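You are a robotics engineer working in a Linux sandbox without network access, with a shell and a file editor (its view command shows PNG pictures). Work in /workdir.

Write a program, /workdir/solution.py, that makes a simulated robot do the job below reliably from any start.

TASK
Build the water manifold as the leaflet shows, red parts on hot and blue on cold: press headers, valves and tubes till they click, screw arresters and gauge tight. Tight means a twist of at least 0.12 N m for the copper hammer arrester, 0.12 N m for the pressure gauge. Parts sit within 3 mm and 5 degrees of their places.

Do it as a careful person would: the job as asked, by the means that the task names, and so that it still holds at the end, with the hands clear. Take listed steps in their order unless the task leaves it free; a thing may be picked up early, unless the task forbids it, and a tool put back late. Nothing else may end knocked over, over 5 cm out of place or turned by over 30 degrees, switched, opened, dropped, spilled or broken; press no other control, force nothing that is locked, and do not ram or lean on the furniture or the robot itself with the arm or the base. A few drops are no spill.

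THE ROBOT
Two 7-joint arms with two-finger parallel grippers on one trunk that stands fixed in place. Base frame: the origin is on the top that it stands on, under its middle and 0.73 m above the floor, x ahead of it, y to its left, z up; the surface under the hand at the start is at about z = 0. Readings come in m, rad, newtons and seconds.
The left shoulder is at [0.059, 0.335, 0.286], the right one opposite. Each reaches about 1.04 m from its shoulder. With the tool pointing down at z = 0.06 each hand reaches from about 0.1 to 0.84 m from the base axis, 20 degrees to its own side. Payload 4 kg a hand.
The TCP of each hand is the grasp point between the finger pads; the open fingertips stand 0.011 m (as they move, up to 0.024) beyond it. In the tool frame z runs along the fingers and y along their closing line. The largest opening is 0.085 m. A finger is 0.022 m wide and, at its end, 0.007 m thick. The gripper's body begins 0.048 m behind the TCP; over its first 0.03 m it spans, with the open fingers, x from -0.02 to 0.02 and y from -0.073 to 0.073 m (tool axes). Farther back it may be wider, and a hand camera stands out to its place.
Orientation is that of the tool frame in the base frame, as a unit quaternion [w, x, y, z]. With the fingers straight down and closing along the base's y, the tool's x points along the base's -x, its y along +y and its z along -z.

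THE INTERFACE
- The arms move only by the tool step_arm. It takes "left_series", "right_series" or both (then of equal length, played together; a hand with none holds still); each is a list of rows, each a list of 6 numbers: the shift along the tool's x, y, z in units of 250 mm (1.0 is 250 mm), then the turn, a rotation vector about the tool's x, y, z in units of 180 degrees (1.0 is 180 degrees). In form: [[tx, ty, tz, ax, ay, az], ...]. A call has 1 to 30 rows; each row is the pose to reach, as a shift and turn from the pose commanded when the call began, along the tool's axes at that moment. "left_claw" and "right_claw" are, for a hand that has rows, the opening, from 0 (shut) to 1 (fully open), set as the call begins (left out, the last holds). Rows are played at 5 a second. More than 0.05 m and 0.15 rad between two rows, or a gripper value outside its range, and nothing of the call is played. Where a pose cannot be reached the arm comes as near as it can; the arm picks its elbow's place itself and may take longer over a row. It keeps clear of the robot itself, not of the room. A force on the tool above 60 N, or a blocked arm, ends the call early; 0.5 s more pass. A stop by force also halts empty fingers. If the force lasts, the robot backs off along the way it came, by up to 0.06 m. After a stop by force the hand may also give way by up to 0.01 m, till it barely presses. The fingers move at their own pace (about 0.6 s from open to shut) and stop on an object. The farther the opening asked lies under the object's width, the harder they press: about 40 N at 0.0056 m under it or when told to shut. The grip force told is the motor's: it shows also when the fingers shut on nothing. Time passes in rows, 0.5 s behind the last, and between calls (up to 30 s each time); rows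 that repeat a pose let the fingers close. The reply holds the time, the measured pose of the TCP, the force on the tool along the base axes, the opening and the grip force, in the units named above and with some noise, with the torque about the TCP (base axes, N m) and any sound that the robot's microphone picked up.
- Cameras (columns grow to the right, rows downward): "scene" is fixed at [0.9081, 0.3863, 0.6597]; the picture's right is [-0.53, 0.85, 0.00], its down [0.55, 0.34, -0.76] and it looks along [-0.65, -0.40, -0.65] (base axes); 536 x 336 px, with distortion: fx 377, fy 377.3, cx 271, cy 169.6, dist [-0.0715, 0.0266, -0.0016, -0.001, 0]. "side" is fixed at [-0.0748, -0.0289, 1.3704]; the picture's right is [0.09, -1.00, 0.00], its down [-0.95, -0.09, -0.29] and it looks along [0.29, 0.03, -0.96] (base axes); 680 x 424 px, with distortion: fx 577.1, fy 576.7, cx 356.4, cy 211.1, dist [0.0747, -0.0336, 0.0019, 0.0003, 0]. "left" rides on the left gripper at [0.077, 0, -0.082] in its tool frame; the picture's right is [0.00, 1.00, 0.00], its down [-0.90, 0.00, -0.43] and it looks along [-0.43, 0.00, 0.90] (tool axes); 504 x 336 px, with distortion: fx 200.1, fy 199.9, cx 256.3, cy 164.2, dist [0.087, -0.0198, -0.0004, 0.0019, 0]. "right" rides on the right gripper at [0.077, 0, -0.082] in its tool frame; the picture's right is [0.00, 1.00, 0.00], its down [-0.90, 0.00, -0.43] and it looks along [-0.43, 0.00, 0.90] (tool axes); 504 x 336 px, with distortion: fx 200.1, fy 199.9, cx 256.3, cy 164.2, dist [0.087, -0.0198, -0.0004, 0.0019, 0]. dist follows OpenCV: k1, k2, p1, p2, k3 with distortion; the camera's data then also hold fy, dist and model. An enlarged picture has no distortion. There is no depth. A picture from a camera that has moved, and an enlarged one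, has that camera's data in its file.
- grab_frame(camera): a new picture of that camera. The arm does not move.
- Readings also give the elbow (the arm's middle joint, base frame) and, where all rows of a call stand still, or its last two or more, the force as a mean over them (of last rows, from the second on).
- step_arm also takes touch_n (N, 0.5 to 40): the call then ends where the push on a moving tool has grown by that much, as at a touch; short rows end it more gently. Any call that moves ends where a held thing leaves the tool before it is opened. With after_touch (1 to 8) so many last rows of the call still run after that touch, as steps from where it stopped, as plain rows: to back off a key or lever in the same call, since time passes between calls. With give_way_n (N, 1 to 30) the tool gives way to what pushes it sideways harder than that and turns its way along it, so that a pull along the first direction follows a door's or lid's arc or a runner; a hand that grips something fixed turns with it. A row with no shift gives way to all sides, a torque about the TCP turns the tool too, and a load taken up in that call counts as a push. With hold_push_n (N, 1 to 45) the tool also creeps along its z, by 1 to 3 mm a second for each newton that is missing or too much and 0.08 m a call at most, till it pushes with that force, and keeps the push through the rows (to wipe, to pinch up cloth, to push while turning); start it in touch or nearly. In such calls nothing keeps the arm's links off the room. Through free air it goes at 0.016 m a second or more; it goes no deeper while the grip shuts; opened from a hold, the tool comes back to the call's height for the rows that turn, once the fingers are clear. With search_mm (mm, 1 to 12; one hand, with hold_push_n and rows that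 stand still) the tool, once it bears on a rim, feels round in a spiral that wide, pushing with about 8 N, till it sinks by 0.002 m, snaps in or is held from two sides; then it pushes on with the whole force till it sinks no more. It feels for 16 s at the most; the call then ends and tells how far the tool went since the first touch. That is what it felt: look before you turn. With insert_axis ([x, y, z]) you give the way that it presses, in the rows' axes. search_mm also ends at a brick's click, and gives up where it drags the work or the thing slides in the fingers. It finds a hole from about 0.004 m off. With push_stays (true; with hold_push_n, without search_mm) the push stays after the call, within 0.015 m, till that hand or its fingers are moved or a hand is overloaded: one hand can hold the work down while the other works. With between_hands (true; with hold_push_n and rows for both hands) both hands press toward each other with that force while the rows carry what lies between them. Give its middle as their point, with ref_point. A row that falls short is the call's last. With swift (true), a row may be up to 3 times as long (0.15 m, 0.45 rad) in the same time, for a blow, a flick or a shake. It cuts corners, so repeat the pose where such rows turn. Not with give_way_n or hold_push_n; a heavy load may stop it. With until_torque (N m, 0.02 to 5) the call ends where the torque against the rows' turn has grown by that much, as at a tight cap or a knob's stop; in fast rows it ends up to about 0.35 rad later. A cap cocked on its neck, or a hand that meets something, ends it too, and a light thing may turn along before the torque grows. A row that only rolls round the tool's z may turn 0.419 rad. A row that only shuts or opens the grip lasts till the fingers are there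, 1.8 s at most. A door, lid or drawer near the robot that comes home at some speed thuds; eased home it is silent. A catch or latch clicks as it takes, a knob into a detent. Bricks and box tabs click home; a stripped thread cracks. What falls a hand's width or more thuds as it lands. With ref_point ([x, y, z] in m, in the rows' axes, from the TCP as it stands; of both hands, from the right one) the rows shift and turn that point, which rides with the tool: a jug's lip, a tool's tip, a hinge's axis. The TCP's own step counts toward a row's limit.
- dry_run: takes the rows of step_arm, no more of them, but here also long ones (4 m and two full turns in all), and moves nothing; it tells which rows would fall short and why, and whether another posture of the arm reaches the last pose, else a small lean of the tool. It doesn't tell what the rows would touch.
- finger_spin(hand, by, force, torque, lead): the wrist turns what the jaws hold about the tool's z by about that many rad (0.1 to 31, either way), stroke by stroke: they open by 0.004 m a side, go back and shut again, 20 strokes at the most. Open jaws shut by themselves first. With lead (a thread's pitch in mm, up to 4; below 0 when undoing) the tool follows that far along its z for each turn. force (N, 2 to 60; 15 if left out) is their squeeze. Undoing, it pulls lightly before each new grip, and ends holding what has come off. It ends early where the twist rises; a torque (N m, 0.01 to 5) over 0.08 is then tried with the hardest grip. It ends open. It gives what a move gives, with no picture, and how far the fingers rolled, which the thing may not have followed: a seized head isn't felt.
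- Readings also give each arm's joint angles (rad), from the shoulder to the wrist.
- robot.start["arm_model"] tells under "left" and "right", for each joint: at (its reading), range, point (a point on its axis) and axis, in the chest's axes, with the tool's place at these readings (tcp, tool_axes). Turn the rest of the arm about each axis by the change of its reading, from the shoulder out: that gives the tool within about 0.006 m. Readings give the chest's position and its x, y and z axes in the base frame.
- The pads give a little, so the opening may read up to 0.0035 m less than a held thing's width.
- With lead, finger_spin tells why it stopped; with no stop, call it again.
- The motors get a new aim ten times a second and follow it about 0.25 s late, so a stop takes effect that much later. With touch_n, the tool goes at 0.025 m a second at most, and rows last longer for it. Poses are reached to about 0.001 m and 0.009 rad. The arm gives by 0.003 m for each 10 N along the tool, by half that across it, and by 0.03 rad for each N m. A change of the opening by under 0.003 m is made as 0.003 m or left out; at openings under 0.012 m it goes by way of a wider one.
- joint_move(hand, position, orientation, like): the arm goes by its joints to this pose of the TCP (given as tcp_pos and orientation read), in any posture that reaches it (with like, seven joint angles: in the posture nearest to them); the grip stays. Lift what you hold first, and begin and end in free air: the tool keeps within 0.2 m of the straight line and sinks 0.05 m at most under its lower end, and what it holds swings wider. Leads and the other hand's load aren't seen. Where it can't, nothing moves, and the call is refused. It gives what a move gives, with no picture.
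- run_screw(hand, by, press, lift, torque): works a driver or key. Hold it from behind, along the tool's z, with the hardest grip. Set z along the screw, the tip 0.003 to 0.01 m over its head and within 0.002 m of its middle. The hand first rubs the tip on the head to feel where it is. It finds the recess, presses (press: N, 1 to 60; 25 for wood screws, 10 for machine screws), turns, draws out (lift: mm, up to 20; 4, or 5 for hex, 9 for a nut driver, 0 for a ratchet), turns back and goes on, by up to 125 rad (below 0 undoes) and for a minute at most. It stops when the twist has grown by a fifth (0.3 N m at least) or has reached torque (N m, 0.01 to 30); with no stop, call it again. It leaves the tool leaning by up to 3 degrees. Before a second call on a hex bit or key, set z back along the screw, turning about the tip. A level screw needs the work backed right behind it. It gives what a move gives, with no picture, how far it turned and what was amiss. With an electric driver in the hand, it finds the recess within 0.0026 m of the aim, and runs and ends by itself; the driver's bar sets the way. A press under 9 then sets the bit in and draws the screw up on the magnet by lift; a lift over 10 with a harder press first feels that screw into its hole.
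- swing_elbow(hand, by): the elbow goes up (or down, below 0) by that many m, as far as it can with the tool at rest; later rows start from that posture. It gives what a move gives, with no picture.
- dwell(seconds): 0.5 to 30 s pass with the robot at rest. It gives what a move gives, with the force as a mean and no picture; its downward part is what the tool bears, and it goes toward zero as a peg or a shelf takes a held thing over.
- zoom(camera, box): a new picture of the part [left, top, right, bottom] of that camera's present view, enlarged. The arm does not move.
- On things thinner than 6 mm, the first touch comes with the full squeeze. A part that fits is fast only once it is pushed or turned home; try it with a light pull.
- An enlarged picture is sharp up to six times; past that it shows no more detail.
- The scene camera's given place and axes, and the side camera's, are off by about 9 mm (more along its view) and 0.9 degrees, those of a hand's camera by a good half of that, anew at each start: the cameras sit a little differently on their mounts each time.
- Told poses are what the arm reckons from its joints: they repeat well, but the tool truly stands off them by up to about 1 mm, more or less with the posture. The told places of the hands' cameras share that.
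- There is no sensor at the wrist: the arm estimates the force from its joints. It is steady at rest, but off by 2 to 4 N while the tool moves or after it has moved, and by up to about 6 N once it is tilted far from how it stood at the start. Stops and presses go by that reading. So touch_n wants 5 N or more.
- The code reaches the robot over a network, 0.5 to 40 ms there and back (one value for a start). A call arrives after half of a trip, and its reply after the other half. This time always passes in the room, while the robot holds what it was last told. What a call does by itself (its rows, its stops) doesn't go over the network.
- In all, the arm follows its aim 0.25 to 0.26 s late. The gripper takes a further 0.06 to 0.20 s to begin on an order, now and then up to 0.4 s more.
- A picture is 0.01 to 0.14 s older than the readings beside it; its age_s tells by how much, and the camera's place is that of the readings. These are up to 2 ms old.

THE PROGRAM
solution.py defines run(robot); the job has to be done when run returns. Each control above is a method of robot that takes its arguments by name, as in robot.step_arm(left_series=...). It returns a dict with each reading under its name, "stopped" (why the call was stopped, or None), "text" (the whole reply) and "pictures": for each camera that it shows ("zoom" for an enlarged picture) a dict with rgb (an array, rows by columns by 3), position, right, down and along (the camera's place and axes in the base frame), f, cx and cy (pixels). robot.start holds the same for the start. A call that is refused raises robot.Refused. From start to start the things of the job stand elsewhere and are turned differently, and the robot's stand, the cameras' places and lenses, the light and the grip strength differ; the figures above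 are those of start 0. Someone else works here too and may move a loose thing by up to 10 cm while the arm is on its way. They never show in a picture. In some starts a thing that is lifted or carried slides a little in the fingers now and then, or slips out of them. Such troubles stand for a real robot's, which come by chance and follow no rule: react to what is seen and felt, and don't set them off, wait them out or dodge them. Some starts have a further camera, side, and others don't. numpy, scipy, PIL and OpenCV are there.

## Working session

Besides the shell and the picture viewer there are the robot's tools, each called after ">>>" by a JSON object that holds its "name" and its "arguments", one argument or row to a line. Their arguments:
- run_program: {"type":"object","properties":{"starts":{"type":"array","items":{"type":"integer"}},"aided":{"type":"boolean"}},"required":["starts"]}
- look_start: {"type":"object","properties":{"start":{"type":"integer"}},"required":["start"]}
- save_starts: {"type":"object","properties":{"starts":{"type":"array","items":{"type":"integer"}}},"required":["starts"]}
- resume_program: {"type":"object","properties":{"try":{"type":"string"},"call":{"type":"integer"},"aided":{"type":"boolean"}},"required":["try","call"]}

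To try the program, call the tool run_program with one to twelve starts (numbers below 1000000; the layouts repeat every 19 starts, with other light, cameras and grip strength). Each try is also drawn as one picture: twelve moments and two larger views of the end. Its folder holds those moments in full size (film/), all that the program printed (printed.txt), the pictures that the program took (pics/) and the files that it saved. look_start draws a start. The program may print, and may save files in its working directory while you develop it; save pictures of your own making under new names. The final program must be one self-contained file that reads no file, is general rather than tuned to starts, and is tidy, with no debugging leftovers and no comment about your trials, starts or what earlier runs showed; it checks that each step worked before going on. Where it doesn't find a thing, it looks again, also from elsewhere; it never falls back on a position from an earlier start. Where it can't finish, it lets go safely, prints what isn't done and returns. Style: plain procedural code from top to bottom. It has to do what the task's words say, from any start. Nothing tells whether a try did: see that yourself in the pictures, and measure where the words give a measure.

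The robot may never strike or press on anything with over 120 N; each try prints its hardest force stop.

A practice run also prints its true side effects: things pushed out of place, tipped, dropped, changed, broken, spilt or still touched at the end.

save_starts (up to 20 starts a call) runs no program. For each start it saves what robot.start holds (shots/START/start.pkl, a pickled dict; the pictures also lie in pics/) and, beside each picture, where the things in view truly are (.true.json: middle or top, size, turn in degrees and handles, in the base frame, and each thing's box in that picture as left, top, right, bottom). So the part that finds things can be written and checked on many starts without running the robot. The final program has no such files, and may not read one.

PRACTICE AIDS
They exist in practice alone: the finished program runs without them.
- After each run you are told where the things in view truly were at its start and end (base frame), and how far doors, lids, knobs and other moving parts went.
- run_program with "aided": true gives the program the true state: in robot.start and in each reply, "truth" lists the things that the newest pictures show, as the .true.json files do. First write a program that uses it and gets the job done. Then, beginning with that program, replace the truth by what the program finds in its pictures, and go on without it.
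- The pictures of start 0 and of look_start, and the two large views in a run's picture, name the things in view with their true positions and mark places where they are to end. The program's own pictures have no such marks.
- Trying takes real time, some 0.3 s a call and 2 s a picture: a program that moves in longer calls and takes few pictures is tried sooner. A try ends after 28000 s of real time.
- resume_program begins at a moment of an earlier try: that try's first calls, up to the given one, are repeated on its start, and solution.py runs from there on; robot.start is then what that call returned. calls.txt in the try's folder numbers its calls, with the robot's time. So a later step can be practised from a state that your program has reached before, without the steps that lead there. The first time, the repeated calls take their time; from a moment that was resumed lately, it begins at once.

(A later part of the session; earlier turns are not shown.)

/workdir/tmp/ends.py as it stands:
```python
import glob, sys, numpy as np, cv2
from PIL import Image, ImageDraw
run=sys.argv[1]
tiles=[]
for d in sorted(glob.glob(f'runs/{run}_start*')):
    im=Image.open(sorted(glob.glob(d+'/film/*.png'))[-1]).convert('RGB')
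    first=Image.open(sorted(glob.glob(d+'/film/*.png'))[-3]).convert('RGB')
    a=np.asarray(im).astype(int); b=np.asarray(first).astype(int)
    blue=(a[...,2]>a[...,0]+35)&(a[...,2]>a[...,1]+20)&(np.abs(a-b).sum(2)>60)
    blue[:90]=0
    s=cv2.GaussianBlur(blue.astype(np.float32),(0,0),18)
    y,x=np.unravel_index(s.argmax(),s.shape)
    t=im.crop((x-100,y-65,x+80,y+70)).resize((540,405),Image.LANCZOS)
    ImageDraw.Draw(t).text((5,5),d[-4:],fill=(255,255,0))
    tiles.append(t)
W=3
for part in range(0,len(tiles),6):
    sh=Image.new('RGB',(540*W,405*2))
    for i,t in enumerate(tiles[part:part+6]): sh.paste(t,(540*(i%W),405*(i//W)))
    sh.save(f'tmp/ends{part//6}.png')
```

```bash
cd /workdir; cat src/a_base.py src/d_motion.py; cat t25.py t26.py
```

```text
import functools
import itertools

import cv2
import numpy as np
from scipy.sparse.csgraph import dijkstra
from scipy.spatial import ConvexHull
from scipy.spatial.transform import Rotation

MM = 0.001
DEG = np.pi / 180
X, Y, Z = np.eye(3)
HANDS = ("left", "right")
inv = np.linalg.inv
norm = np.linalg.norm
state = {}


class Trouble(Exception):
    """A step did not work out."""


def shift(x=0.0, y=0.0, z=0.0):
    pose = np.eye(4)
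    pose[:3, 3] = x, y, z
    return pose


def turn(vector):
    pose = np.eye(4)
    pose[:3, :3] = cv2.Rodrigues(np.asarray(vector, float))[0]
    return pose


def apply(pose, points):
    return points @ np.swapaxes(pose[..., :3, :3], -1, -2) + pose[..., None, :3, 3]


def rotvec(pose):
    return Rotation.from_matrix(pose[:3, :3]).as_rotvec()


def spins(axis, angles):
    """Rotation matrices about one coordinate axis (0, 1 or 2) for an array of angles."""
    i, j = (axis + 1) % 3, (axis + 2) % 3
    result = np.zeros(np.shape(angles) + (3, 3))
    result[..., axis, axis] = 1
    result[..., i, i] = result[..., j, j] = np.cos(angles)
    result[..., j, i] = np.sin(angles)
    result[..., i, j] = -np.sin(angles)
    return result


def yaws(count):
    return np.array([turn(Z * 2 * np.pi * k / count) for k in range(count)])


def slants(count):
    """Turns that spread the z axis evenly over all directions."""
    return np.array([turn(Z * 2.39996 * k) @ turn(Y * np.arccos(1 - 2 * k / (count - 1))) for k in range(count)])


DOWN = turn(Y * np.pi)


# ---------------------------------------------------------------- moving

def call(control, **arguments):
    """Use a control of the robot and keep its readings."""
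    reply = getattr(state["robot"], control)(**arguments)
    state["readings"].update(reply)
    state["clicks"] += "snap" in str(reply.get("heard")) or "click" in str(reply.get("heard"))
    trace(control, arguments, reply)  #dev
    return reply


def reading(hand, name):
    return np.array(state["readings"][f"{hand}_{name}"], float)


def tool(hand):
    pose = shift(*reading(hand, "tcp_pos"))
    pose[:3, :3] = Rotation.from_quat(np.roll(reading(hand, "orientation"), -1)).as_matrix()
    return pose


def aim(hand):
    """The commanded pose; after a stop or a push it is not known, and the measured one stands in."""
    return state["aim"].get(hand, tool(hand))


def step(hand, change, stride=0.03, rests=0, **options):
    """Move the tool straight by a change of pose given in its own axes."""
    offset, rotation = change[:3, 3], rotvec(change)
    count = int(np.clip(np.ceil(max(norm(offset) / stride, norm(rotation) / 0.12)), 1, 30 - rests))
    rows = [np.r_[offset / 0.25, rotation / np.pi] * min(k / count, 1) for k in range(1, count + rests + 1)]
    before = state["aim"].pop(hand, None)
    reply = call("step_arm", **{hand + "_series": np.array(rows).tolist()}, **options)
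    if before is not None and not reply["stopped"] and "hold_push_n" not in options and "out of reach" not in reply["text"]:
        state["aim"][hand] = before @ change
    return reply


def move(hand, pose, **options):
    return step(hand, inv(aim(hand)) @ pose, **options)


def rise(hand, height, **options):
    return move(hand, shift(z=height) @ aim(hand), **options)


def open_to(hand, width):
    """Set the fingers and return the opening that they came to."""
    step(hand, np.eye(4), **{hand + "_claw": float(np.clip(width / 0.085, 0, 1))})
    return float(reading(hand, "gripper_width"))


def others(part):
    return [item for item in state["things"] if item is not part and not item.get("lost")]


def other_hand(hand):
    return HANDS[hand == "left"]


def other_arm(hand):
    other = other_hand(hand)
    pose, links = forward(other, reading(other, "joint angles"))
    balls = np.r_[links, [[*(pose[:3, 3] - back * pose[:3, 2]), 0.08] for back in (0.03, 0.13, 0.22, 0.31)]]
    columns = [dict(centre=ball[:3], half=np.full(3, ball[3]), round=True) for ball in balls]
    return dict(pose=np.eye(4), shape=dict(solids=columns, centre=np.zeros(3), radius=2))


def stretch_is_clear(hand, start, goal, balls, things):
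    """Check a straight stretch in joint space; near its ends it may be as tight as the ends are."""
    poses, links = forward(hand, np.linspace(start, goal, int(np.abs(goal - start).max() / 0.04) + 4))
    gap = clearance(place_balls(poses, balls), things)
    needed = np.full(len(gap), 0.025)
    for end in (0, -1):
        needed = np.minimum(needed, min(gap[end], 0.02) - 0.002 + 0.1 * norm(poses[:, :3, 3] - poses[end, :3, 3], axis=1))
    if (gap <= needed).any():
        return False
    gap = clearance(links[:, [0, 1, 2, 4, 5, 6]], things)
    return (gap > min(gap[0] - 0.003, 0)).all()


def nearest_postures(hand, poses, joints):
    """For each tool pose the posture nearest to the given one, and how far the joints turn to it."""
    options, cost = postures(hand, poses)
    change = np.abs(options - joints).max(-1) + np.where(np.isfinite(cost), 0, np.inf)
    return options[np.arange(len(options)), change.argmin(1)], change.min(1)


def exits(hand, joints, balls, things):
    """The posture itself and those that the tool gets to from it in a straight line, up or backward, with the distances."""
    pose = forward(hand, joints)[0]
    least = min(clearance(place_balls(pose[None], balls), things)[0] - 0.001, 0.003)
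    ways = [(0.0, joints)]
    for way in (Z, -pose[:3, 2])[:1 + (pose[2, 2] > -0.98)]:
        line = np.array([shift(*way * 0.01 * k) @ pose for k in range(29)])
        clear = np.minimum.accumulate(clearance(place_balls(line, balls), things)) > least
        posture = joints
        for k in (2, 5, 9, 14, 20, 28):
            (posture,), (change,) = nearest_postures(hand, line[k], posture)
            if not clear[k] or change > 0.7:
                break
            ways.append((0.01 * k, posture))
    return ways


def waypoints(hand, start, goal, balls, things):
    """Postures in free air between start and goal: beside the straight line as low as they can be, above it, and at random."""
    ends = forward(hand, np.array([start, goal]))[0][:, :3, 3] * [1, 1, 0]
    offsets = np.r_[np.zeros((1, 3)), 0.11 * yaws(6)[:, :3, 0], 0.22 * yaws(8)[:, :3, 0]]
    found = [(start + goal) / 2 + np.random.default_rng(0).normal(0, 0.4, (30, 7))]
    for share in np.linspace(0, 1, 5):
        between = start + share * (goal - start)
        poses = np.tile(forward(hand, between)[0], (len(offsets), 16, 1, 1))
        poses[..., :3, 3] = ends[0] + share * (ends[1] - ends[0]) + offsets[:, None] + np.linspace(0.05, 0.425, 16)[:, None] * Z
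        lowest = (clearance(place_balls(poses, balls), things) > 0.027).argmax(1)
        joints, change = nearest_postures(hand, np.r_[poses[np.arange(len(offsets)), lowest], poses[0, 4::3]], between)
        found.append(joints[change < 1.2])
    found = np.clip(np.concatenate(found), JOINT_LOW + 0.05, JOINT_HIGH - 0.05)
    return found[clearance(place_balls(forward(hand, found)[0], balls), things) > 0.02]


def find_way(hand, start, goal, balls, things, laden, further):
    """Postures from start to goal: straight out (by some steps further, if asked), through the air in joint space and straight in.
    A load is carried low and over the bare table where that can be done."""
    outs, ins = (ways[min(further, len(ways) - 1):] for ways in (exits(hand, end, balls, things) for end in (start, goal)))
    for (_, a), (_, b) in sorted(itertools.product(outs, ins), key=lambda pair: pair[0][0] + pair[1][0]):
        if not laden and stretch_is_clear(hand, a, b, balls, things):
            return [a, b]
    nodes = np.r_[[joints for _, joints in outs + ins], waypoints(hand, start, goal, balls, things)]
    first, second = np.triu_indices(len(nodes), 1)
    poses = forward(hand, np.linspace(nodes[first], nodes[second], 9, axis=1))[0]
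    line, risk = poses[..., :3, 3], 1
    if laden:
        crowded = clearance(as_balls(line[:, 1:, None] * [1, 1, 0] + 0.025 * Z, 0.02), things) < 0
        risk = 1 + line[:, 1:, 2] / 0.05 + 6 * (crowded | ~on_table(line[:, 1:], 0.05))
    cost = (norm(np.diff(line, axis=1), axis=2) * risk).sum(1) + 0.1 * np.abs(nodes[first] - nodes[second]).max(1) + 0.05
    cost[clearance(place_balls(poses[:, 2:-2:2], balls[::11]), things).min(1) < 0] = np.inf
    graph = np.full((len(nodes) + 2,) * 2, np.inf)
    graph[first, second] = graph[second, first] = cost
    graph[-2, :len(outs)] = [0.01 + 5 * distance for distance, _ in outs]
    graph[len(outs):len(outs + ins), -1] = [0.01 + 5 * distance for distance, _ in ins]
    checked = set()
    for _ in range(400):
        before, path = dijkstra(graph, indices=len(nodes), return_predecessors=True)[1], [len(nodes) + 1]
        while before[path[0]] >= 0:
            path.insert(0, before[path[0]])
        for a, b in zip(path[1:-2], path[2:-1]):
            if (a, b) not in checked and not stretch_is_clear(hand, nodes[a], nodes[b], balls, things):
                graph[a, b] = graph[b, a] = np.inf
                break
            checked.add((a, b))
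        else:
            return list(nodes[path[1:-1]])
    return []


def go_to_posture(hand, start, joints, pose=None):
    """One straight stretch in joint space, halved where the tool would swing wide or dip."""
    line = forward(hand, np.linspace(start, joints, 11))[0][:, :3, 3]
    if norm(line - np.linspace(line[0], line[-1], 11), axis=1).max() > 0.15 or line[:, 2].min() < line[[0, -1], 2].min() - 0.035:
        go_to_posture(hand, start, (start + joints) / 2)
        start = (start + joints) / 2
        return go_to_posture(hand, start, joints, pose)
    pose = forward(hand, joints)[0] if pose is None else pose
    quaternion = np.roll(Rotation.from_matrix(pose[:3, :3]).as_quat(), 1)
    reply = call("joint_move", hand=hand, position=pose[:3, 3].tolist(), orientation=quaternion.tolist(), like=joints.tolist())
    state["aim"][hand] = pose
    if reply["stopped"] or norm(tool(hand)[:3, 3] - pose[:3, 3]) > 0.01:
        del state["aim"][hand]
        raise Trouble(f"the {hand} arm was stopped on its way: {reply['stopped']}")


def glide(hand, pose, balls, things):
    """Go straight to a pose, feeling the way where it is narrow."""
    narrow = clearance(place_balls(np.linspace(aim(hand), pose, 12), balls), things).min() < 0.008
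    stopped = move(hand, pose, stride=0.02, **dict(touch_n=14) if narrow else {})["stopped"]
    if stopped:
        raise Trouble(f"the {hand} arm was stopped on its way: {stopped}")


def travel(hand, pose, load=None, then=None):
    """Go to a pose by a clear way. The load is a held part; then is a pose to be reached from there in a straight line."""
    balls = gripper_balls(reading(hand, "gripper_width"))
    if load is not None:
        balls = np.r_[balls, as_balls(apply(inv(load["hold"]), load["shape"]["skin"]), 0.004)]
    things = others(load) + [other_arm(hand), BERTH]
    options, cost = postures(hand, np.array([pose, pose if then is None else then]))
    cost = cost.sum(0) + 0.4 * np.abs(options[0] - reading(hand, "joint angles")).max(1)
    choices, refusals = [k for k in np.argsort(cost)[:6] if np.isfinite(cost[k])], 0
    while choices:
        choice = choices.pop(0)
        start, goal = reading(hand, "joint angles"), options[0, choice]
        path = find_way(hand, start, goal, balls, things, load is not None, min(refusals, 2))
        if not path:
            continue
        if not np.array_equal(path[0], start):
            glide(hand, forward(hand, path[0])[0] @ inv(forward(hand, start)[0]) @ aim(hand), balls, things)
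        try:
            for here, there in zip(path, path[1:]):
                go_to_posture(hand, here, there, pose if np.array_equal(there, goal) else None)
        except state["robot"].Refused:
            log("refused", hand, here, there, sys.exc_info()[1])  #dev
            refusals += 1
            choices += [choice] * (refusals < 4)
            continue
        if not np.array_equal(path[-1], goal):
            glide(hand, pose, balls, things)
        return
    snap(dict(hand=hand, pose=pose, then=then, load=load and load["name"]))  #dev
    raise Trouble(f"no clear way for the {hand} arm")


def park(hand):
    """Fold an arm away to its own side."""
    joints = np.array([1.2 * SIDE[hand], 0.0, 0.0, 1.55, 0.0, 1.59, 0.0]) * JOINT_SIGNS[hand]
    pose = forward(hand, joints)[0]
    if norm(tool(hand)[:3, 3] - pose[:3, 3]) > 0.03:
        travel(hand, pose)
from t20 import *
import time
run='037_start7001'
def scene(by,n):
    board=thing('board',shift(0.285,by)); state['board']=board; done={'board':board}; state['things']=[thing('stand',np.eye(4)),board,thing('neighbours',board['pose']),thing('leaflet',board['pose']@LEAFLET_PLACE)]
    for label,name,seat,place in leaflet_steps()[:n]:
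        done[label]=thing(name,done[seat]['pose']@place); state['things'].append(done[label])
    return done
if __name__=='__main__':
    done=scene(0.027,14); v=done['blue tube 3']; target=v['pose']; state['things'].pop()
    state.pop('mount',None); P=[jpic(run,n,width=0) for n in (675,676,678,679,681,682)]
    print(np.round(fit([done[k] for k in done if k!='blue tube 3'],P,freedom=ON_TABLE/100,reaches=(12,8,6,4,3,2,1),calibrate=True),2))
    f=detect('blue tube',1,P,table_spots(),0.2)[0]; print(pp(f['pose']),f['rating'],middle(f))
    for n in (667,673):
        d=json.load(open(f'runs/{run}/pics/{n}_zoom.json')); print(n,pp(jpic(run,n,width=0)['tool']))
    f['loose']=True; state['things'].append(f)
    t=time.time(); m=plan_move(f,target); print(m['by'],m['hand'],m['cost'],pp(m['grasp']),m.get('way'),time.time()-t)
    print('lowest finger point',apply(m['grasp'],gripper_balls(0)[:FINGER_POINTS,:3])[:,2].min())
"""t26.py seed count: dropped parts lying against fixed things; chains of planned moves"""
from t25 import *
def code(m): return 'NONE' if m['cost']>100 else '%s%.0f%s'%(m['hand'][0].upper(),m['cost'],{'place':'','push':'P','table':'>' if m['goal'][2,2]>0.9 else '~'}[m['aim']])
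rng=np.random.default_rng(int(sys.argv[1]))
for _ in range(int(sys.argv[2])):
    by=rng.choice([0.027,0.027,0.127,0.227,0.427]); n=int(rng.choice([5,8,11,12,14,14,15,17,17]))
    done=scene(by,n); label=list(done)[-1]; part=done[label]; target=part['pose']; state['things'].pop(); state.pop('hand',None)
    for colour,side in (('red',1),('blue',-1)):
        rack=dict(thing(colour+' rack',shift(0.3,by+side*0.315)),shape=SHAPES['rack']); state['things'].append(rack)
        for x in RACK_SLOTS[:3-sum(k.startswith(colour+' tube') for k in done)]:
            state['things'].append(dict(thing(colour+' tube',rack['pose']@shift(x*MM,0,0.006)),loose=True))
    part['loose']=True; state['things'].append(part); rest=rests(part['name'])[1]
    # roll it from a free spot toward the board or a rack till it touches
    while True:
        where=sys.argv[3] if len(sys.argv)>3 else rng.choice(['far','near','left','right','rack','leaflet'],p=[.3,.25,.1,.1,.15,.1]); s=rng.uniform(-1,1)
        start,way={'far':((0.42,by+0.15*s),-X),'near':((0.16,by+0.15*s),X),'left':((0.285+0.07*s,by+0.22),-Y),'right':((0.285+0.07*s,by-0.22),Y),
                   'rack':((0.3+0.07*s,by+(k:=rng.choice([-1,1]))*0.24),k*Y),'leaflet':((0.43,by+0.2*s),X)}[where]
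        yaw=np.arctan2(way[1],way[0])+np.pi/2+np.pi*rng.integers(2)-np.arctan2(rest[1,2],rest[0,2])+rng.normal(0,0.04)
        poses=np.array([shift(*np.r_[start,0]+way*d)@turn(Z*yaw)@rest for d in np.arange(0,0.12,0.0005)])
        hit=room_at(part,poses)<0.0002
        if hit.any() and hit.argmax()>0: break
    part['pose']=poses[hit.argmax()-1]; first=middle(part)-[0,by,0]; line=[]; t0=time.time()
    for _ in range(7):
        m=plan_move(part,target); line.append(code(m))
        if m['cost']>100 or m['aim']=='place': break
        if m['aim']=='push': part.setdefault('pushed',[]).append(m['grasp'])
        part['pose']=m['goal']; state['hand']=m['hand']
    print(by,label,where,(first[:2]*1000).round(),' '.join(line),'%.0fs'%(time.time()-t0),flush=True)
```

```bash
cd /workdir; python tmp/ends.py 037; ls runs/037_start7007 | head; grep -n -i "blocked\|stopped" runs/037_start7007/calls.txt | head -20; head -30 runs/037_start7007/printed.txt
```

```text
calls.txt
film
film.png
pics
printed.txt
solution.py
Trying again: the blue header sits askew in the fingers
Trying again: the left arm was stopped on its way: stopped (left hand): the arm was blocked; the commanded pose is now the measured one
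Trying again: the blue header slipped in the fingers
The manifold is built.
```

```bash
cd /workdir; cat src/b_shapes.py src/c_kin.py
```

```text
# ---------------------------------------------------------------- what things look like (mm)

def solid(points, colour, round_=False, sharp=True):
    """A convex piece of a thing. Only sharp pieces are used for measuring outlines."""
    hull = ConvexHull(np.asarray(points, float) * MM)
    return dict(points=hull.points[hull.vertices], faces=hull.points[hull.simplices], normals=hull.equations[:, :3],
                planes=np.unique(hull.equations.round(6), axis=0), centre=(hull.max_bound + hull.min_bound) / 2,
                half=(hull.max_bound - hull.min_bound) / 2, colour=colour, round=round_, sharp=sharp)


def block(xs, ys, zs, colour=None, radius=0.0, sharp=True):
    inner = np.array(list(itertools.product(*[(min(a) + radius, max(a) - radius) for a in (xs, ys, zs)])))
    ball = np.array([d / norm(d) for d in np.array(list(itertools.product((-1.0, 0, 1), repeat=3))) if d.any()])
    return solid((inner[:, None] + radius * ball).reshape(-1, 3), colour, sharp=sharp)


def lathe(profile, colour=None, x=0.0, y=0.0, sides=32, sharp=True):
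    angles = np.arange(sides) * 2 * np.pi / sides
    return solid([(x + r * np.cos(a), y + r * np.sin(a), z) for z, r in profile for a in angles], colour, True, sharp)


def spread(pieces, solids):
    """Points spread over these pieces where they are outside all the solids, and the normals there."""
    random, faces = np.random.default_rng(0), np.concatenate([piece["faces"] for piece in pieces])
    area = norm(np.cross(faces[:, 1] - faces[:, 0], faces[:, 2] - faces[:, 0]), axis=1)
    chosen = random.choice(len(faces), 400, p=area / area.sum())
    points = (faces[chosen] * random.dirichlet([1, 1, 1], 400)[..., None]).sum(1)
    normals = np.concatenate([piece["normals"] for piece in pieces])[chosen]
    outer = np.all([((points + MM * normals) @ s["planes"][:, :3].T + s["planes"][:, 3]).max(1) > 0 for s in solids], axis=0)
    return points[outer], normals[outer]


def shape(*solids):
    hull = np.concatenate([piece["points"] for piece in solids])
    centre = (hull.max(0) + hull.min(0)) / 2
    return dict(solids=solids, corners=hull, centre=centre, radius=norm(hull - centre, axis=1).max(),
                skin=np.r_[spread(solids, solids)[0][:140], [piece["centre"] for piece in solids]])


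PORTS = {"red": (-82.5, -27.5, 27.5, 82.5), "blue": (-110, -55, 0, 55, 110)}
HEADER_END = {"red": 116, "blue": 143.5}
ROW_X = {"red": -43, "blue": 43}
RACK_SLOTS = (-60, 0, 60)


def header_shape(colour):
    """Origin under the middle, the three copper stubs toward +y, the brass studs toward -y."""
    ports, end = PORTS[colour], HEADER_END[colour]
    return shape(block((-15, 15), (-end, end), (0, 30), "dark", 3),
                 *[block((-15.3, 15.3), (y + 26, y + 29), (0, 30.3), colour, 1.4, sharp=False) for y in ports[:-1]],
                 *[lathe([(30, 12.2), (34, 12.2)], "brass", y=y, sides=6) for y in ports],
                 *[lathe([(34, 5.8), (44, 5.8)], "brass", y=y) for y in ports[:-3]],
                 *[lathe([(34, 7.9), (49.5, 7.9), (51, 6.4)], "copper", y=y) for y in ports[-3:]])


def valve_shape(colour):
    """The handle points along +x."""
    return shape(lathe([(0, 12.45), (3, 12.45)]), lathe([(57, 12.45), (60, 12.45)]),
                 lathe([(3, 12.7), (19, 12.7), (24, 9.3)], "brass"), lathe([(36, 9.3), (41, 12.7), (57, 12.7)], "brass"),
                 block((-10.5, 10.5), (-10.5, 10.5), (22.5, 37.5), "brass", 2.5),
                 block((10, 18), (-4.8, 4.8), (25.2, 34.8), "brass", 2, sharp=False),
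                 block((17.8, 25.2), (-5.9, 5.9), (12, 48), colour, 3))


def plank(x, y, top):
    """A piece of wood. It is measured by the edges of its top, for its foot lies in shadow."""
    return block((-x, x), (-y, y), (top - 0.2, top), "wood"), block((-x, x), (-y, y), (0, top - 0.2), sharp=False)


def clip_solids(colour, end):
    x, y = ROW_X[colour], end * HEADER_END[colour]
    return [block((x - 19.9, x - 15.5), (y - end * 21.7, y), (15.5, 34.3), colour, sharp=False),
            block((x + 15.5, x + 19.9), (y - end * 21.7, y), (15.5, 34.3), colour, sharp=False),
            block((x - 19.9, x + 19.9), (y + end * 0.5, y + end * 4.4), (15.5, 34.3), colour, sharp=False),
            block((x - 19.9, x + 19.9), (y - end * 21.7, y + end * 4.4), (15.5, 18), colour, sharp=False)]


SHAPES = {
    "board": shape(*plank(80, 165, 15.5), *[s for colour in ROW_X for end in (-1, 1) for s in clip_solids(colour, end)]),
    "rack": shape(*plank(90, 20, 26)),
    "gauge": shape(lathe([(0, 11.7), (13, 11.7)], "brass"), lathe([(13, 8), (27, 8)], "brass"),
                   lathe([(27, 24), (46, 24), (47.7, 22.3)], sharp=False), lathe([(47.7, 22), (48, 22)], "white")),
    "arrester": shape(lathe([(0, 11.5), (13, 11.5)], "brass", sharp=False), lathe([(13, 6.5), (17, 6.5)], "brass"),
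                      lathe([(17, 8), (22, 13.45), (92.3, 13.45), (99.5, 8.9)], "copper")),
}
for tint in PORTS:
    SHAPES[tint + " header"] = header_shape(tint)
    SHAPES[tint + " valve"] = valve = valve_shape(tint)
    SHAPES[tint + " valve handle"] = shape(*[dict(piece, colour=None, sharp=False) for piece in valve["solids"][:-1]], valve["solids"][-1])
    SHAPES[tint + " tube"] = shape(lathe([(0, 7), (2, 8), (88, 8), (90, 7)], tint), lathe([(-0.1, 5.8), (0, 5.8)]), lathe([(90, 5.8), (90.1, 5.8)]))
    SHAPES[tint + " rack"] = shape(*SHAPES["rack"]["solids"], *[lathe([(26, 8), (94, 8), (96, 7)], tint, x=x) for x in RACK_SLOTS])


def stand_shape(margin):
    """The robot's own mast and arm bases in the base frame."""
    return shape(lathe([(0, 52 + margin), (60, 52 + margin)]), block((-90, 85), (-32, 32), (35, 100)), block((-300, 30), (-30, 30), (100, 900)),
                 *[lathe([(z0, r), (z1, r)], x=60, y=y) for y in (-330, 330) for z0, z1, r in ((0, 170, 46.5 + margin), (170, 370, 62))])


# The arms do not let a hand come closer to the stand than the berth.
SHAPES["stand"], BERTH = stand_shape(0), dict(shape=stand_shape(10), pose=np.eye(4))
# Round the board: the leaflet and the neighbouring work.
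SHAPES["leaflet"] = shape(block((0, 0.5), (-211, 211), (0, 308), "white"), block((0.5, 150), (-217, 217), (-6, 308), sharp=False))
SHAPES["neighbours"] = shape(block((171, 248), (-1000, -393), (0, 14)), block((171, 248), (-1000, -410), (0, 47)),
                             block((255, 440), (-1000, -530), (0, 270)), block((-30, 130), (-1000, -435), (0, 10)))
SHAPES["unknown"] = shape(lathe([(0, 30), (30, 30)]))
LEAFLET_PLACE = shift(0.234, 0, 0.005) @ turn(Y * 33.7 * DEG)
TABLE = np.array([[-0.36, -0.56], [0.435, 0.368]])


def thing(name, pose):
    return dict(name=name, kind=name.split()[-1], shape=SHAPES[name], pose=pose)


def middle(item):
    return apply(item["pose"], item["shape"]["centre"][None])[0]


def corners(item):
    return apply(item["pose"], item["shape"]["corners"])


def on_table(points, margin):
    return (np.abs(apply(inv(state["board"]["pose"]), points)[..., :2] - TABLE.mean(0)) < np.ptp(TABLE, axis=0) / 2 - margin).all(-1)


def fingertip(width):
    """How far the fingertips stand beyond the TCP at this opening."""
    return np.sqrt(0.05715 ** 2 - (width / 2 - 0.0047) ** 2) - 0.0324


FINGER_POINTS = 48


def gripper_balls(width):
    """Balls (x, y, z, radius in the tool frame) that stand for the hand, with more margin away from the fingers."""
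    y, z = width / 2 / MM, fingertip(width) / MM
    finger = [(x, y + out, z - back, 0) for x in (-11, -4, 4, 11)
              for out, back in ((0, 0), (7, 0), (13, 6), (13, 18), (13, 30), (0, 18))]
    links = [(x, *ball) for x in (-9, 9) for ball in ((y + 11, z - 38, 10), (y + 23, z - 48, 11), (y / 2 + 40, -55, 13), (59, -76, 14))]
    links += [(0, 23, -69, 22), (0, 23, -88, 24), (-38, 12, -103, 24), (55, 25, -155, 28)]
    body = [(0, 0, -69, 22), (0, 0, -115, 43), (0, 0, -148, 44), (55, 0, -115, 18), (81.5, 0, -100, 26)]
    body += [(0, 0, -back, 56) for back in (190, 230, 270, 310)]
    return np.concatenate([np.multiply(half, [1, side, 1, 1]) for half in (finger, links) for side in (1, -1)] + [body]) * MM


def gripper_thing(pose, width):
    """The fingers as a hand camera sees them."""
    y, z = width / 2 / MM, fingertip(width) / MM
    pad = list(itertools.product((-11, 11), (y, y + 7), (z - 37.5, z - 0.7)))
    back = [(x, *p) for x in (-7.5, 7.5) for p in ((y + 1, z - 1), (y + 7, z - 1), (y + 13.5, z - 7), (y + 13.5, z - 38), (y + 1, z - 38))]
    link = [(x, *p) for x in (-20, 20) for p in ((y, z - 42), (y + 16, z - 33), (y + 34, z - 45), (72, -80), (0, -50))]
    return dict(pose=pose, shape=dict(solids=[solid(np.multiply(p, [1, side, 1]), "pad" if p is pad else None, sharp=p is pad)
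                                              for p in (pad, back, link) for side in (-1, 1)]))


def clearance(balls, things):
    """Least gap between each set of balls (..., n, 4) and the things or the table top."""
    points, radii = balls[..., :3].reshape(-1, 3), balls[..., 3].ravel()
    gap = np.minimum(points[:, 2] + 0.004 - radii, 0.05)
    for item in things:
        near = np.flatnonzero(norm(points - middle(item), axis=1) < item["shape"]["radius"] + radii + 0.04)
        local = apply(inv(item["pose"]), points[near])
        for piece in item["shape"]["solids"] if len(near) else ():
            out = np.abs(local - piece["centre"])
            if piece["round"]:
                out = np.c_[norm(out[:, :2], axis=1), np.full(len(out), -1.0), out[:, 2]]
            out = out - piece["half"]
            gap[near] = np.minimum(gap[near], norm(np.maximum(out, 0), axis=1) + np.minimum(out.max(1), 0) - radii[near])
    return gap.reshape(balls.shape[:-1]).min(-1)


def as_balls(points, radius=0.0):
    return np.concatenate([points, np.full(points.shape[:-1] + (1,), radius)], -1)


def place_balls(poses, balls):
    centres = apply(poses, balls[:, :3])
    return np.concatenate([centres, np.broadcast_to(balls[:, 3:], centres.shape[:-1] + (1,))], -1)


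# ---------------------------------------------------------------- the arms

UPPER_ARM, FOREARM, HAND = 0.4208, 0.3143, 0.3095
SIDE = {"left": 1, "right": -1}
SHOULDER = {hand: np.array([0.06, 0.33 * side, 0.286]) for hand, side in SIDE.items()}
JOINT_SIGNS = {"left": np.array([-1, 1, 1, 1, 1, 1, 1]), "right": np.array([1, 1, -1, 1, -1, 1, -1])}
JOINT_LOW = np.array([-3.054, -2.199, -3.054, 0.035, -3.054, -2.042, -3.054])
JOINT_HIGH = np.array([3.054, 2.199, 3.054, 2.531, 3.054, 2.042, 3.054])
FLANGE = np.diag([-1.0, -1.0, 1.0])


def link_offset(hand, shoulder_axes, elbow_axes):
    """The links of an arm stand a little to the side of each other."""
    return SIDE[hand] * (0.0117 * shoulder_axes[..., 1] - 0.0131 * elbow_axes[..., 1])


def forward(hand, joints):
    """Tool poses for an array of joint angles, and balls that stand for the upper arm and forearm."""
    a = np.moveaxis(joints * JOINT_SIGNS[hand], -1, 0)
    upper = spins(2, a[0]) @ spins(1, a[1])
    fore = upper @ spins(2, a[2]) @ spins(1, a[3])
    axes = fore @ spins(2, a[4]) @ spins(1, a[5]) @ spins(2, a[6]) @ FLANGE
    elbow = SHOULDER[hand] + UPPER_ARM * upper[..., 2]
    wrist = elbow + FOREARM * fore[..., 2] + link_offset(hand, upper, fore)
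    pose = np.zeros(axes.shape[:-2] + (4, 4))
    pose[..., :3, :3], pose[..., :3, 3], pose[..., 3, 3] = axes, wrist + HAND * axes[..., 2], 1
    links = [elbow + k * (SHOULDER[hand] - elbow) for k in (0, 0.2, 0.4, 0.6)] + [elbow + k * (wrist - elbow) for k in (0.25, 0.5, 0.75)]
    return pose, as_balls(np.stack(links, -2), 0.07)


def postures(hand, poses):
    """Joint angles for each tool pose, over elbow places and both wrist bends, and how awkward each is."""
    poses = poses.reshape(-1, 1, 4, 4)
    swivel, offset = np.linspace(-1.5, 1.5, 13)[:, None], 0
    for _ in range(2):
        line = poses[..., :3, 3] - HAND * poses[..., :3, 2] - SHOULDER[hand] - offset
        span = norm(line, axis=-1, keepdims=True)
        line = line / span
        up = Z - 0.2 * X - line * (line @ (Z - 0.2 * X))[..., None]
        up /= norm(up, axis=-1, keepdims=True)
        along = np.clip((UPPER_ARM ** 2 - FOREARM ** 2 + span ** 2) / (2 * span), -UPPER_ARM, UPPER_ARM)
        elbow = along * line + np.sqrt(UPPER_ARM ** 2 - along ** 2) * (np.cos(swivel) * up + np.sin(swivel) * np.cross(line, up))
        ahead = np.where((elbow * line)[..., :2].sum(-1) > 0, 1, -1)
        a1 = np.arctan2(ahead * elbow[..., 1], ahead * elbow[..., 0])
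        a2 = ahead * np.arccos(np.clip(elbow[..., 2] / UPPER_ARM, -1, 1))
        upper = spins(2, a1) @ spins(1, a2)
        forearm = np.einsum("...ji,...j->...i", upper, span * line - elbow)
        a3 = np.arctan2(forearm[..., 1], forearm[..., 0])
        a4 = np.arctan2(norm(forearm[..., :2], axis=-1), forearm[..., 2])
        fore = upper @ spins(2, a3) @ spins(1, a4)
        offset = link_offset(hand, upper, fore)
    rest = np.swapaxes(fore, -1, -2) @ poses[..., :3, :3] @ FLANGE
    joints, costs = [], []
    for bend in (1, -1):
        a5 = np.arctan2(bend * rest[..., 1, 2], bend * rest[..., 0, 2])
        a6 = bend * np.arccos(np.clip(rest[..., 2, 2], -1, 1))
        a7 = np.arctan2(bend * rest[..., 2, 1], -bend * rest[..., 2, 0])
        joints.append(np.stack([a1, a2, a3, a4, a5, a6, a7], -1) * JOINT_SIGNS[hand])
        room = np.minimum(joints[-1] - JOINT_LOW, JOINT_HIGH - joints[-1]) / [0.3, 0.2, 0.3, 0.12, 0.3, 0.2, 0.25]
        cost = 0.4 * swivel[:, 0] ** 2 + 0.15 * (a3 ** 2 + a5 ** 2) + 0.05 * a1 ** 2 + 0.4 * (bend < 0)
        cost = cost + 4 * (np.maximum(1 - room, 0) ** 2).sum(-1) + 30 * np.maximum(span[..., 0] - 0.69, 0)
        cost = cost + 10 * np.maximum(-0.15 - elbow[..., 0], 0) + 10 * np.maximum(0.1 - elbow[..., 2], 0)
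        costs.append(np.where((room.min(-1) > 0.15) & (span[..., 0] < 0.727), cost, np.inf))
    return np.concatenate(joints, 1), np.concatenate(costs, 1)
```

```bash
cd /workdir; head -150 runs/037_start7007/calls.txt | cut -c1-220
```

```text
1 0.1 s zoom
2 0.1 s zoom
3 4.4 s joint_move
4 8.5 s joint_move
5 11.4 s joint_move
6 14.3 s joint_move
7 14.4 s zoom
8 14.5 s zoom
9 19.0 s joint_move
10 19.1 s zoom
11 19.2 s zoom
12 24.5 s joint_move
13 24.5 s zoom
14 24.6 s zoom
15 28.5 s joint_move
16 28.5 s zoom
17 28.6 s zoom
18 39.5 s joint_move
19 39.5 s zoom
20 39.6 s zoom
21 45.6 s joint_move
22 45.7 s zoom
23 45.7 s zoom
24 47.9 s joint_move
25 47.9 s zoom
26 48.0 s zoom
27 55.4 s joint_move
28 55.5 s zoom
29 55.6 s zoom
30 60.3 s joint_move
31 64.7 s joint_move
32 69.1 s joint_move
33 69.2 s zoom
34 69.2 s zoom
35 76.1 s joint_move
36 76.1 s zoom
37 76.2 s zoom
38 81.1 s joint_move
39 81.2 s zoom
40 81.3 s zoom
41 120.3 s joint_move
42 120.3 s zoom
43 120.4 s zoom
44 123.3 s joint_move
45 123.3 s zoom
46 123.4 s zoom
47 123.5 s zoom
48 123.6 s zoom
49 158.1 s joint_move
50 162.6 s joint_move
51 163.8 s step_arm
52 172.0 s joint_move
53 172.0 s zoom
54 172.8 s step_arm
55 175.1 s step_arm
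56 176.2 s step_arm
57 177.3 s step_arm
58 183.2 s joint_move
59 188.4 s step_arm
60 193.5 s step_arm
61 200.7 s joint_move
62 203.8 s joint_move
63 204.8 s step_arm
64 206.8 s step_arm
65 207.7 s step_arm
66 208.9 s step_arm
67 215.9 s step_arm
68 216.8 s step_arm
69 222.5 s joint_move
70 223.4 s step_arm
71 223.5 s zoom
72 224.4 s step_arm
73 227.1 s step_arm
74 228.3 s step_arm
75 229.4 s step_arm
76 234.3 s joint_move
77 236.2 s joint_move
78 236.2 s zoom
79 237.2 s step_arm
80 239.0 s step_arm
81 240.0 s step_arm
82 241.9 s step_arm
83 242.7 s step_arm
84 244.2 s step_arm
85 245.8 s step_arm
86 247.2 s step_arm
87 248.0 s joint_move
88 249.8 s step_arm
89 251.8 s step_arm
90 252.5 s step_arm
91 254.4 s step_arm
92 255.2 s step_arm
93 256.1 s step_arm
94 257.4 s step_arm
95 258.3 s joint_move
96 258.4 s zoom
97 259.2 s step_arm
98 262.0 s step_arm
99 263.6 s step_arm
100 264.8 s step_arm
101 268.9 s joint_move
102 268.9 s zoom
103 269.8 s step_arm
104 271.4 s step_arm
105 272.4 s step_arm
106 274.3 s step_arm
107 275.1 s step_arm
108 276.6 s step_arm
109 278.4 s step_arm
110 279.6 s step_arm
111 280.4 s joint_move
112 282.2 s step_arm
113 284.2 s step_arm
114 284.9 s step_arm
115 286.8 s step_arm
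116 287.6 s step_arm
117 288.5 s step_arm
118 289.8 s step_arm
119 299.6 s joint_move
120 299.6 s zoom
121 300.5 s step_arm
122 303.2 s step_arm
123 304.4 s step_arm
124 305.5 s step_arm
125 309.4 s joint_move
126 309.5 s zoom
127 310.4 s step_arm
128 312.3 s step_arm
129 314.3 s step_arm
130 315.0 s step_arm
131 315.9 s step_arm
132 317.5 s step_arm
133 318.7 s step_arm
134 319.6 s joint_move
135 321.5 s step_arm
136 323.4 s step_arm
137 324.2 s step_arm
138 326.1 s step_arm
139 326.8 s step_arm
140 327.8 s step_arm
141 329.1 s step_arm
142 329.9 s joint_move
143 330.0 s zoom
144 330.8 s step_arm
145 333.6 s step_arm
146 334.7 s step_arm
147 335.9 s step_arm
148 339.9 s joint_move
149 339.9 s zoom
150 340.9 s step_arm
```

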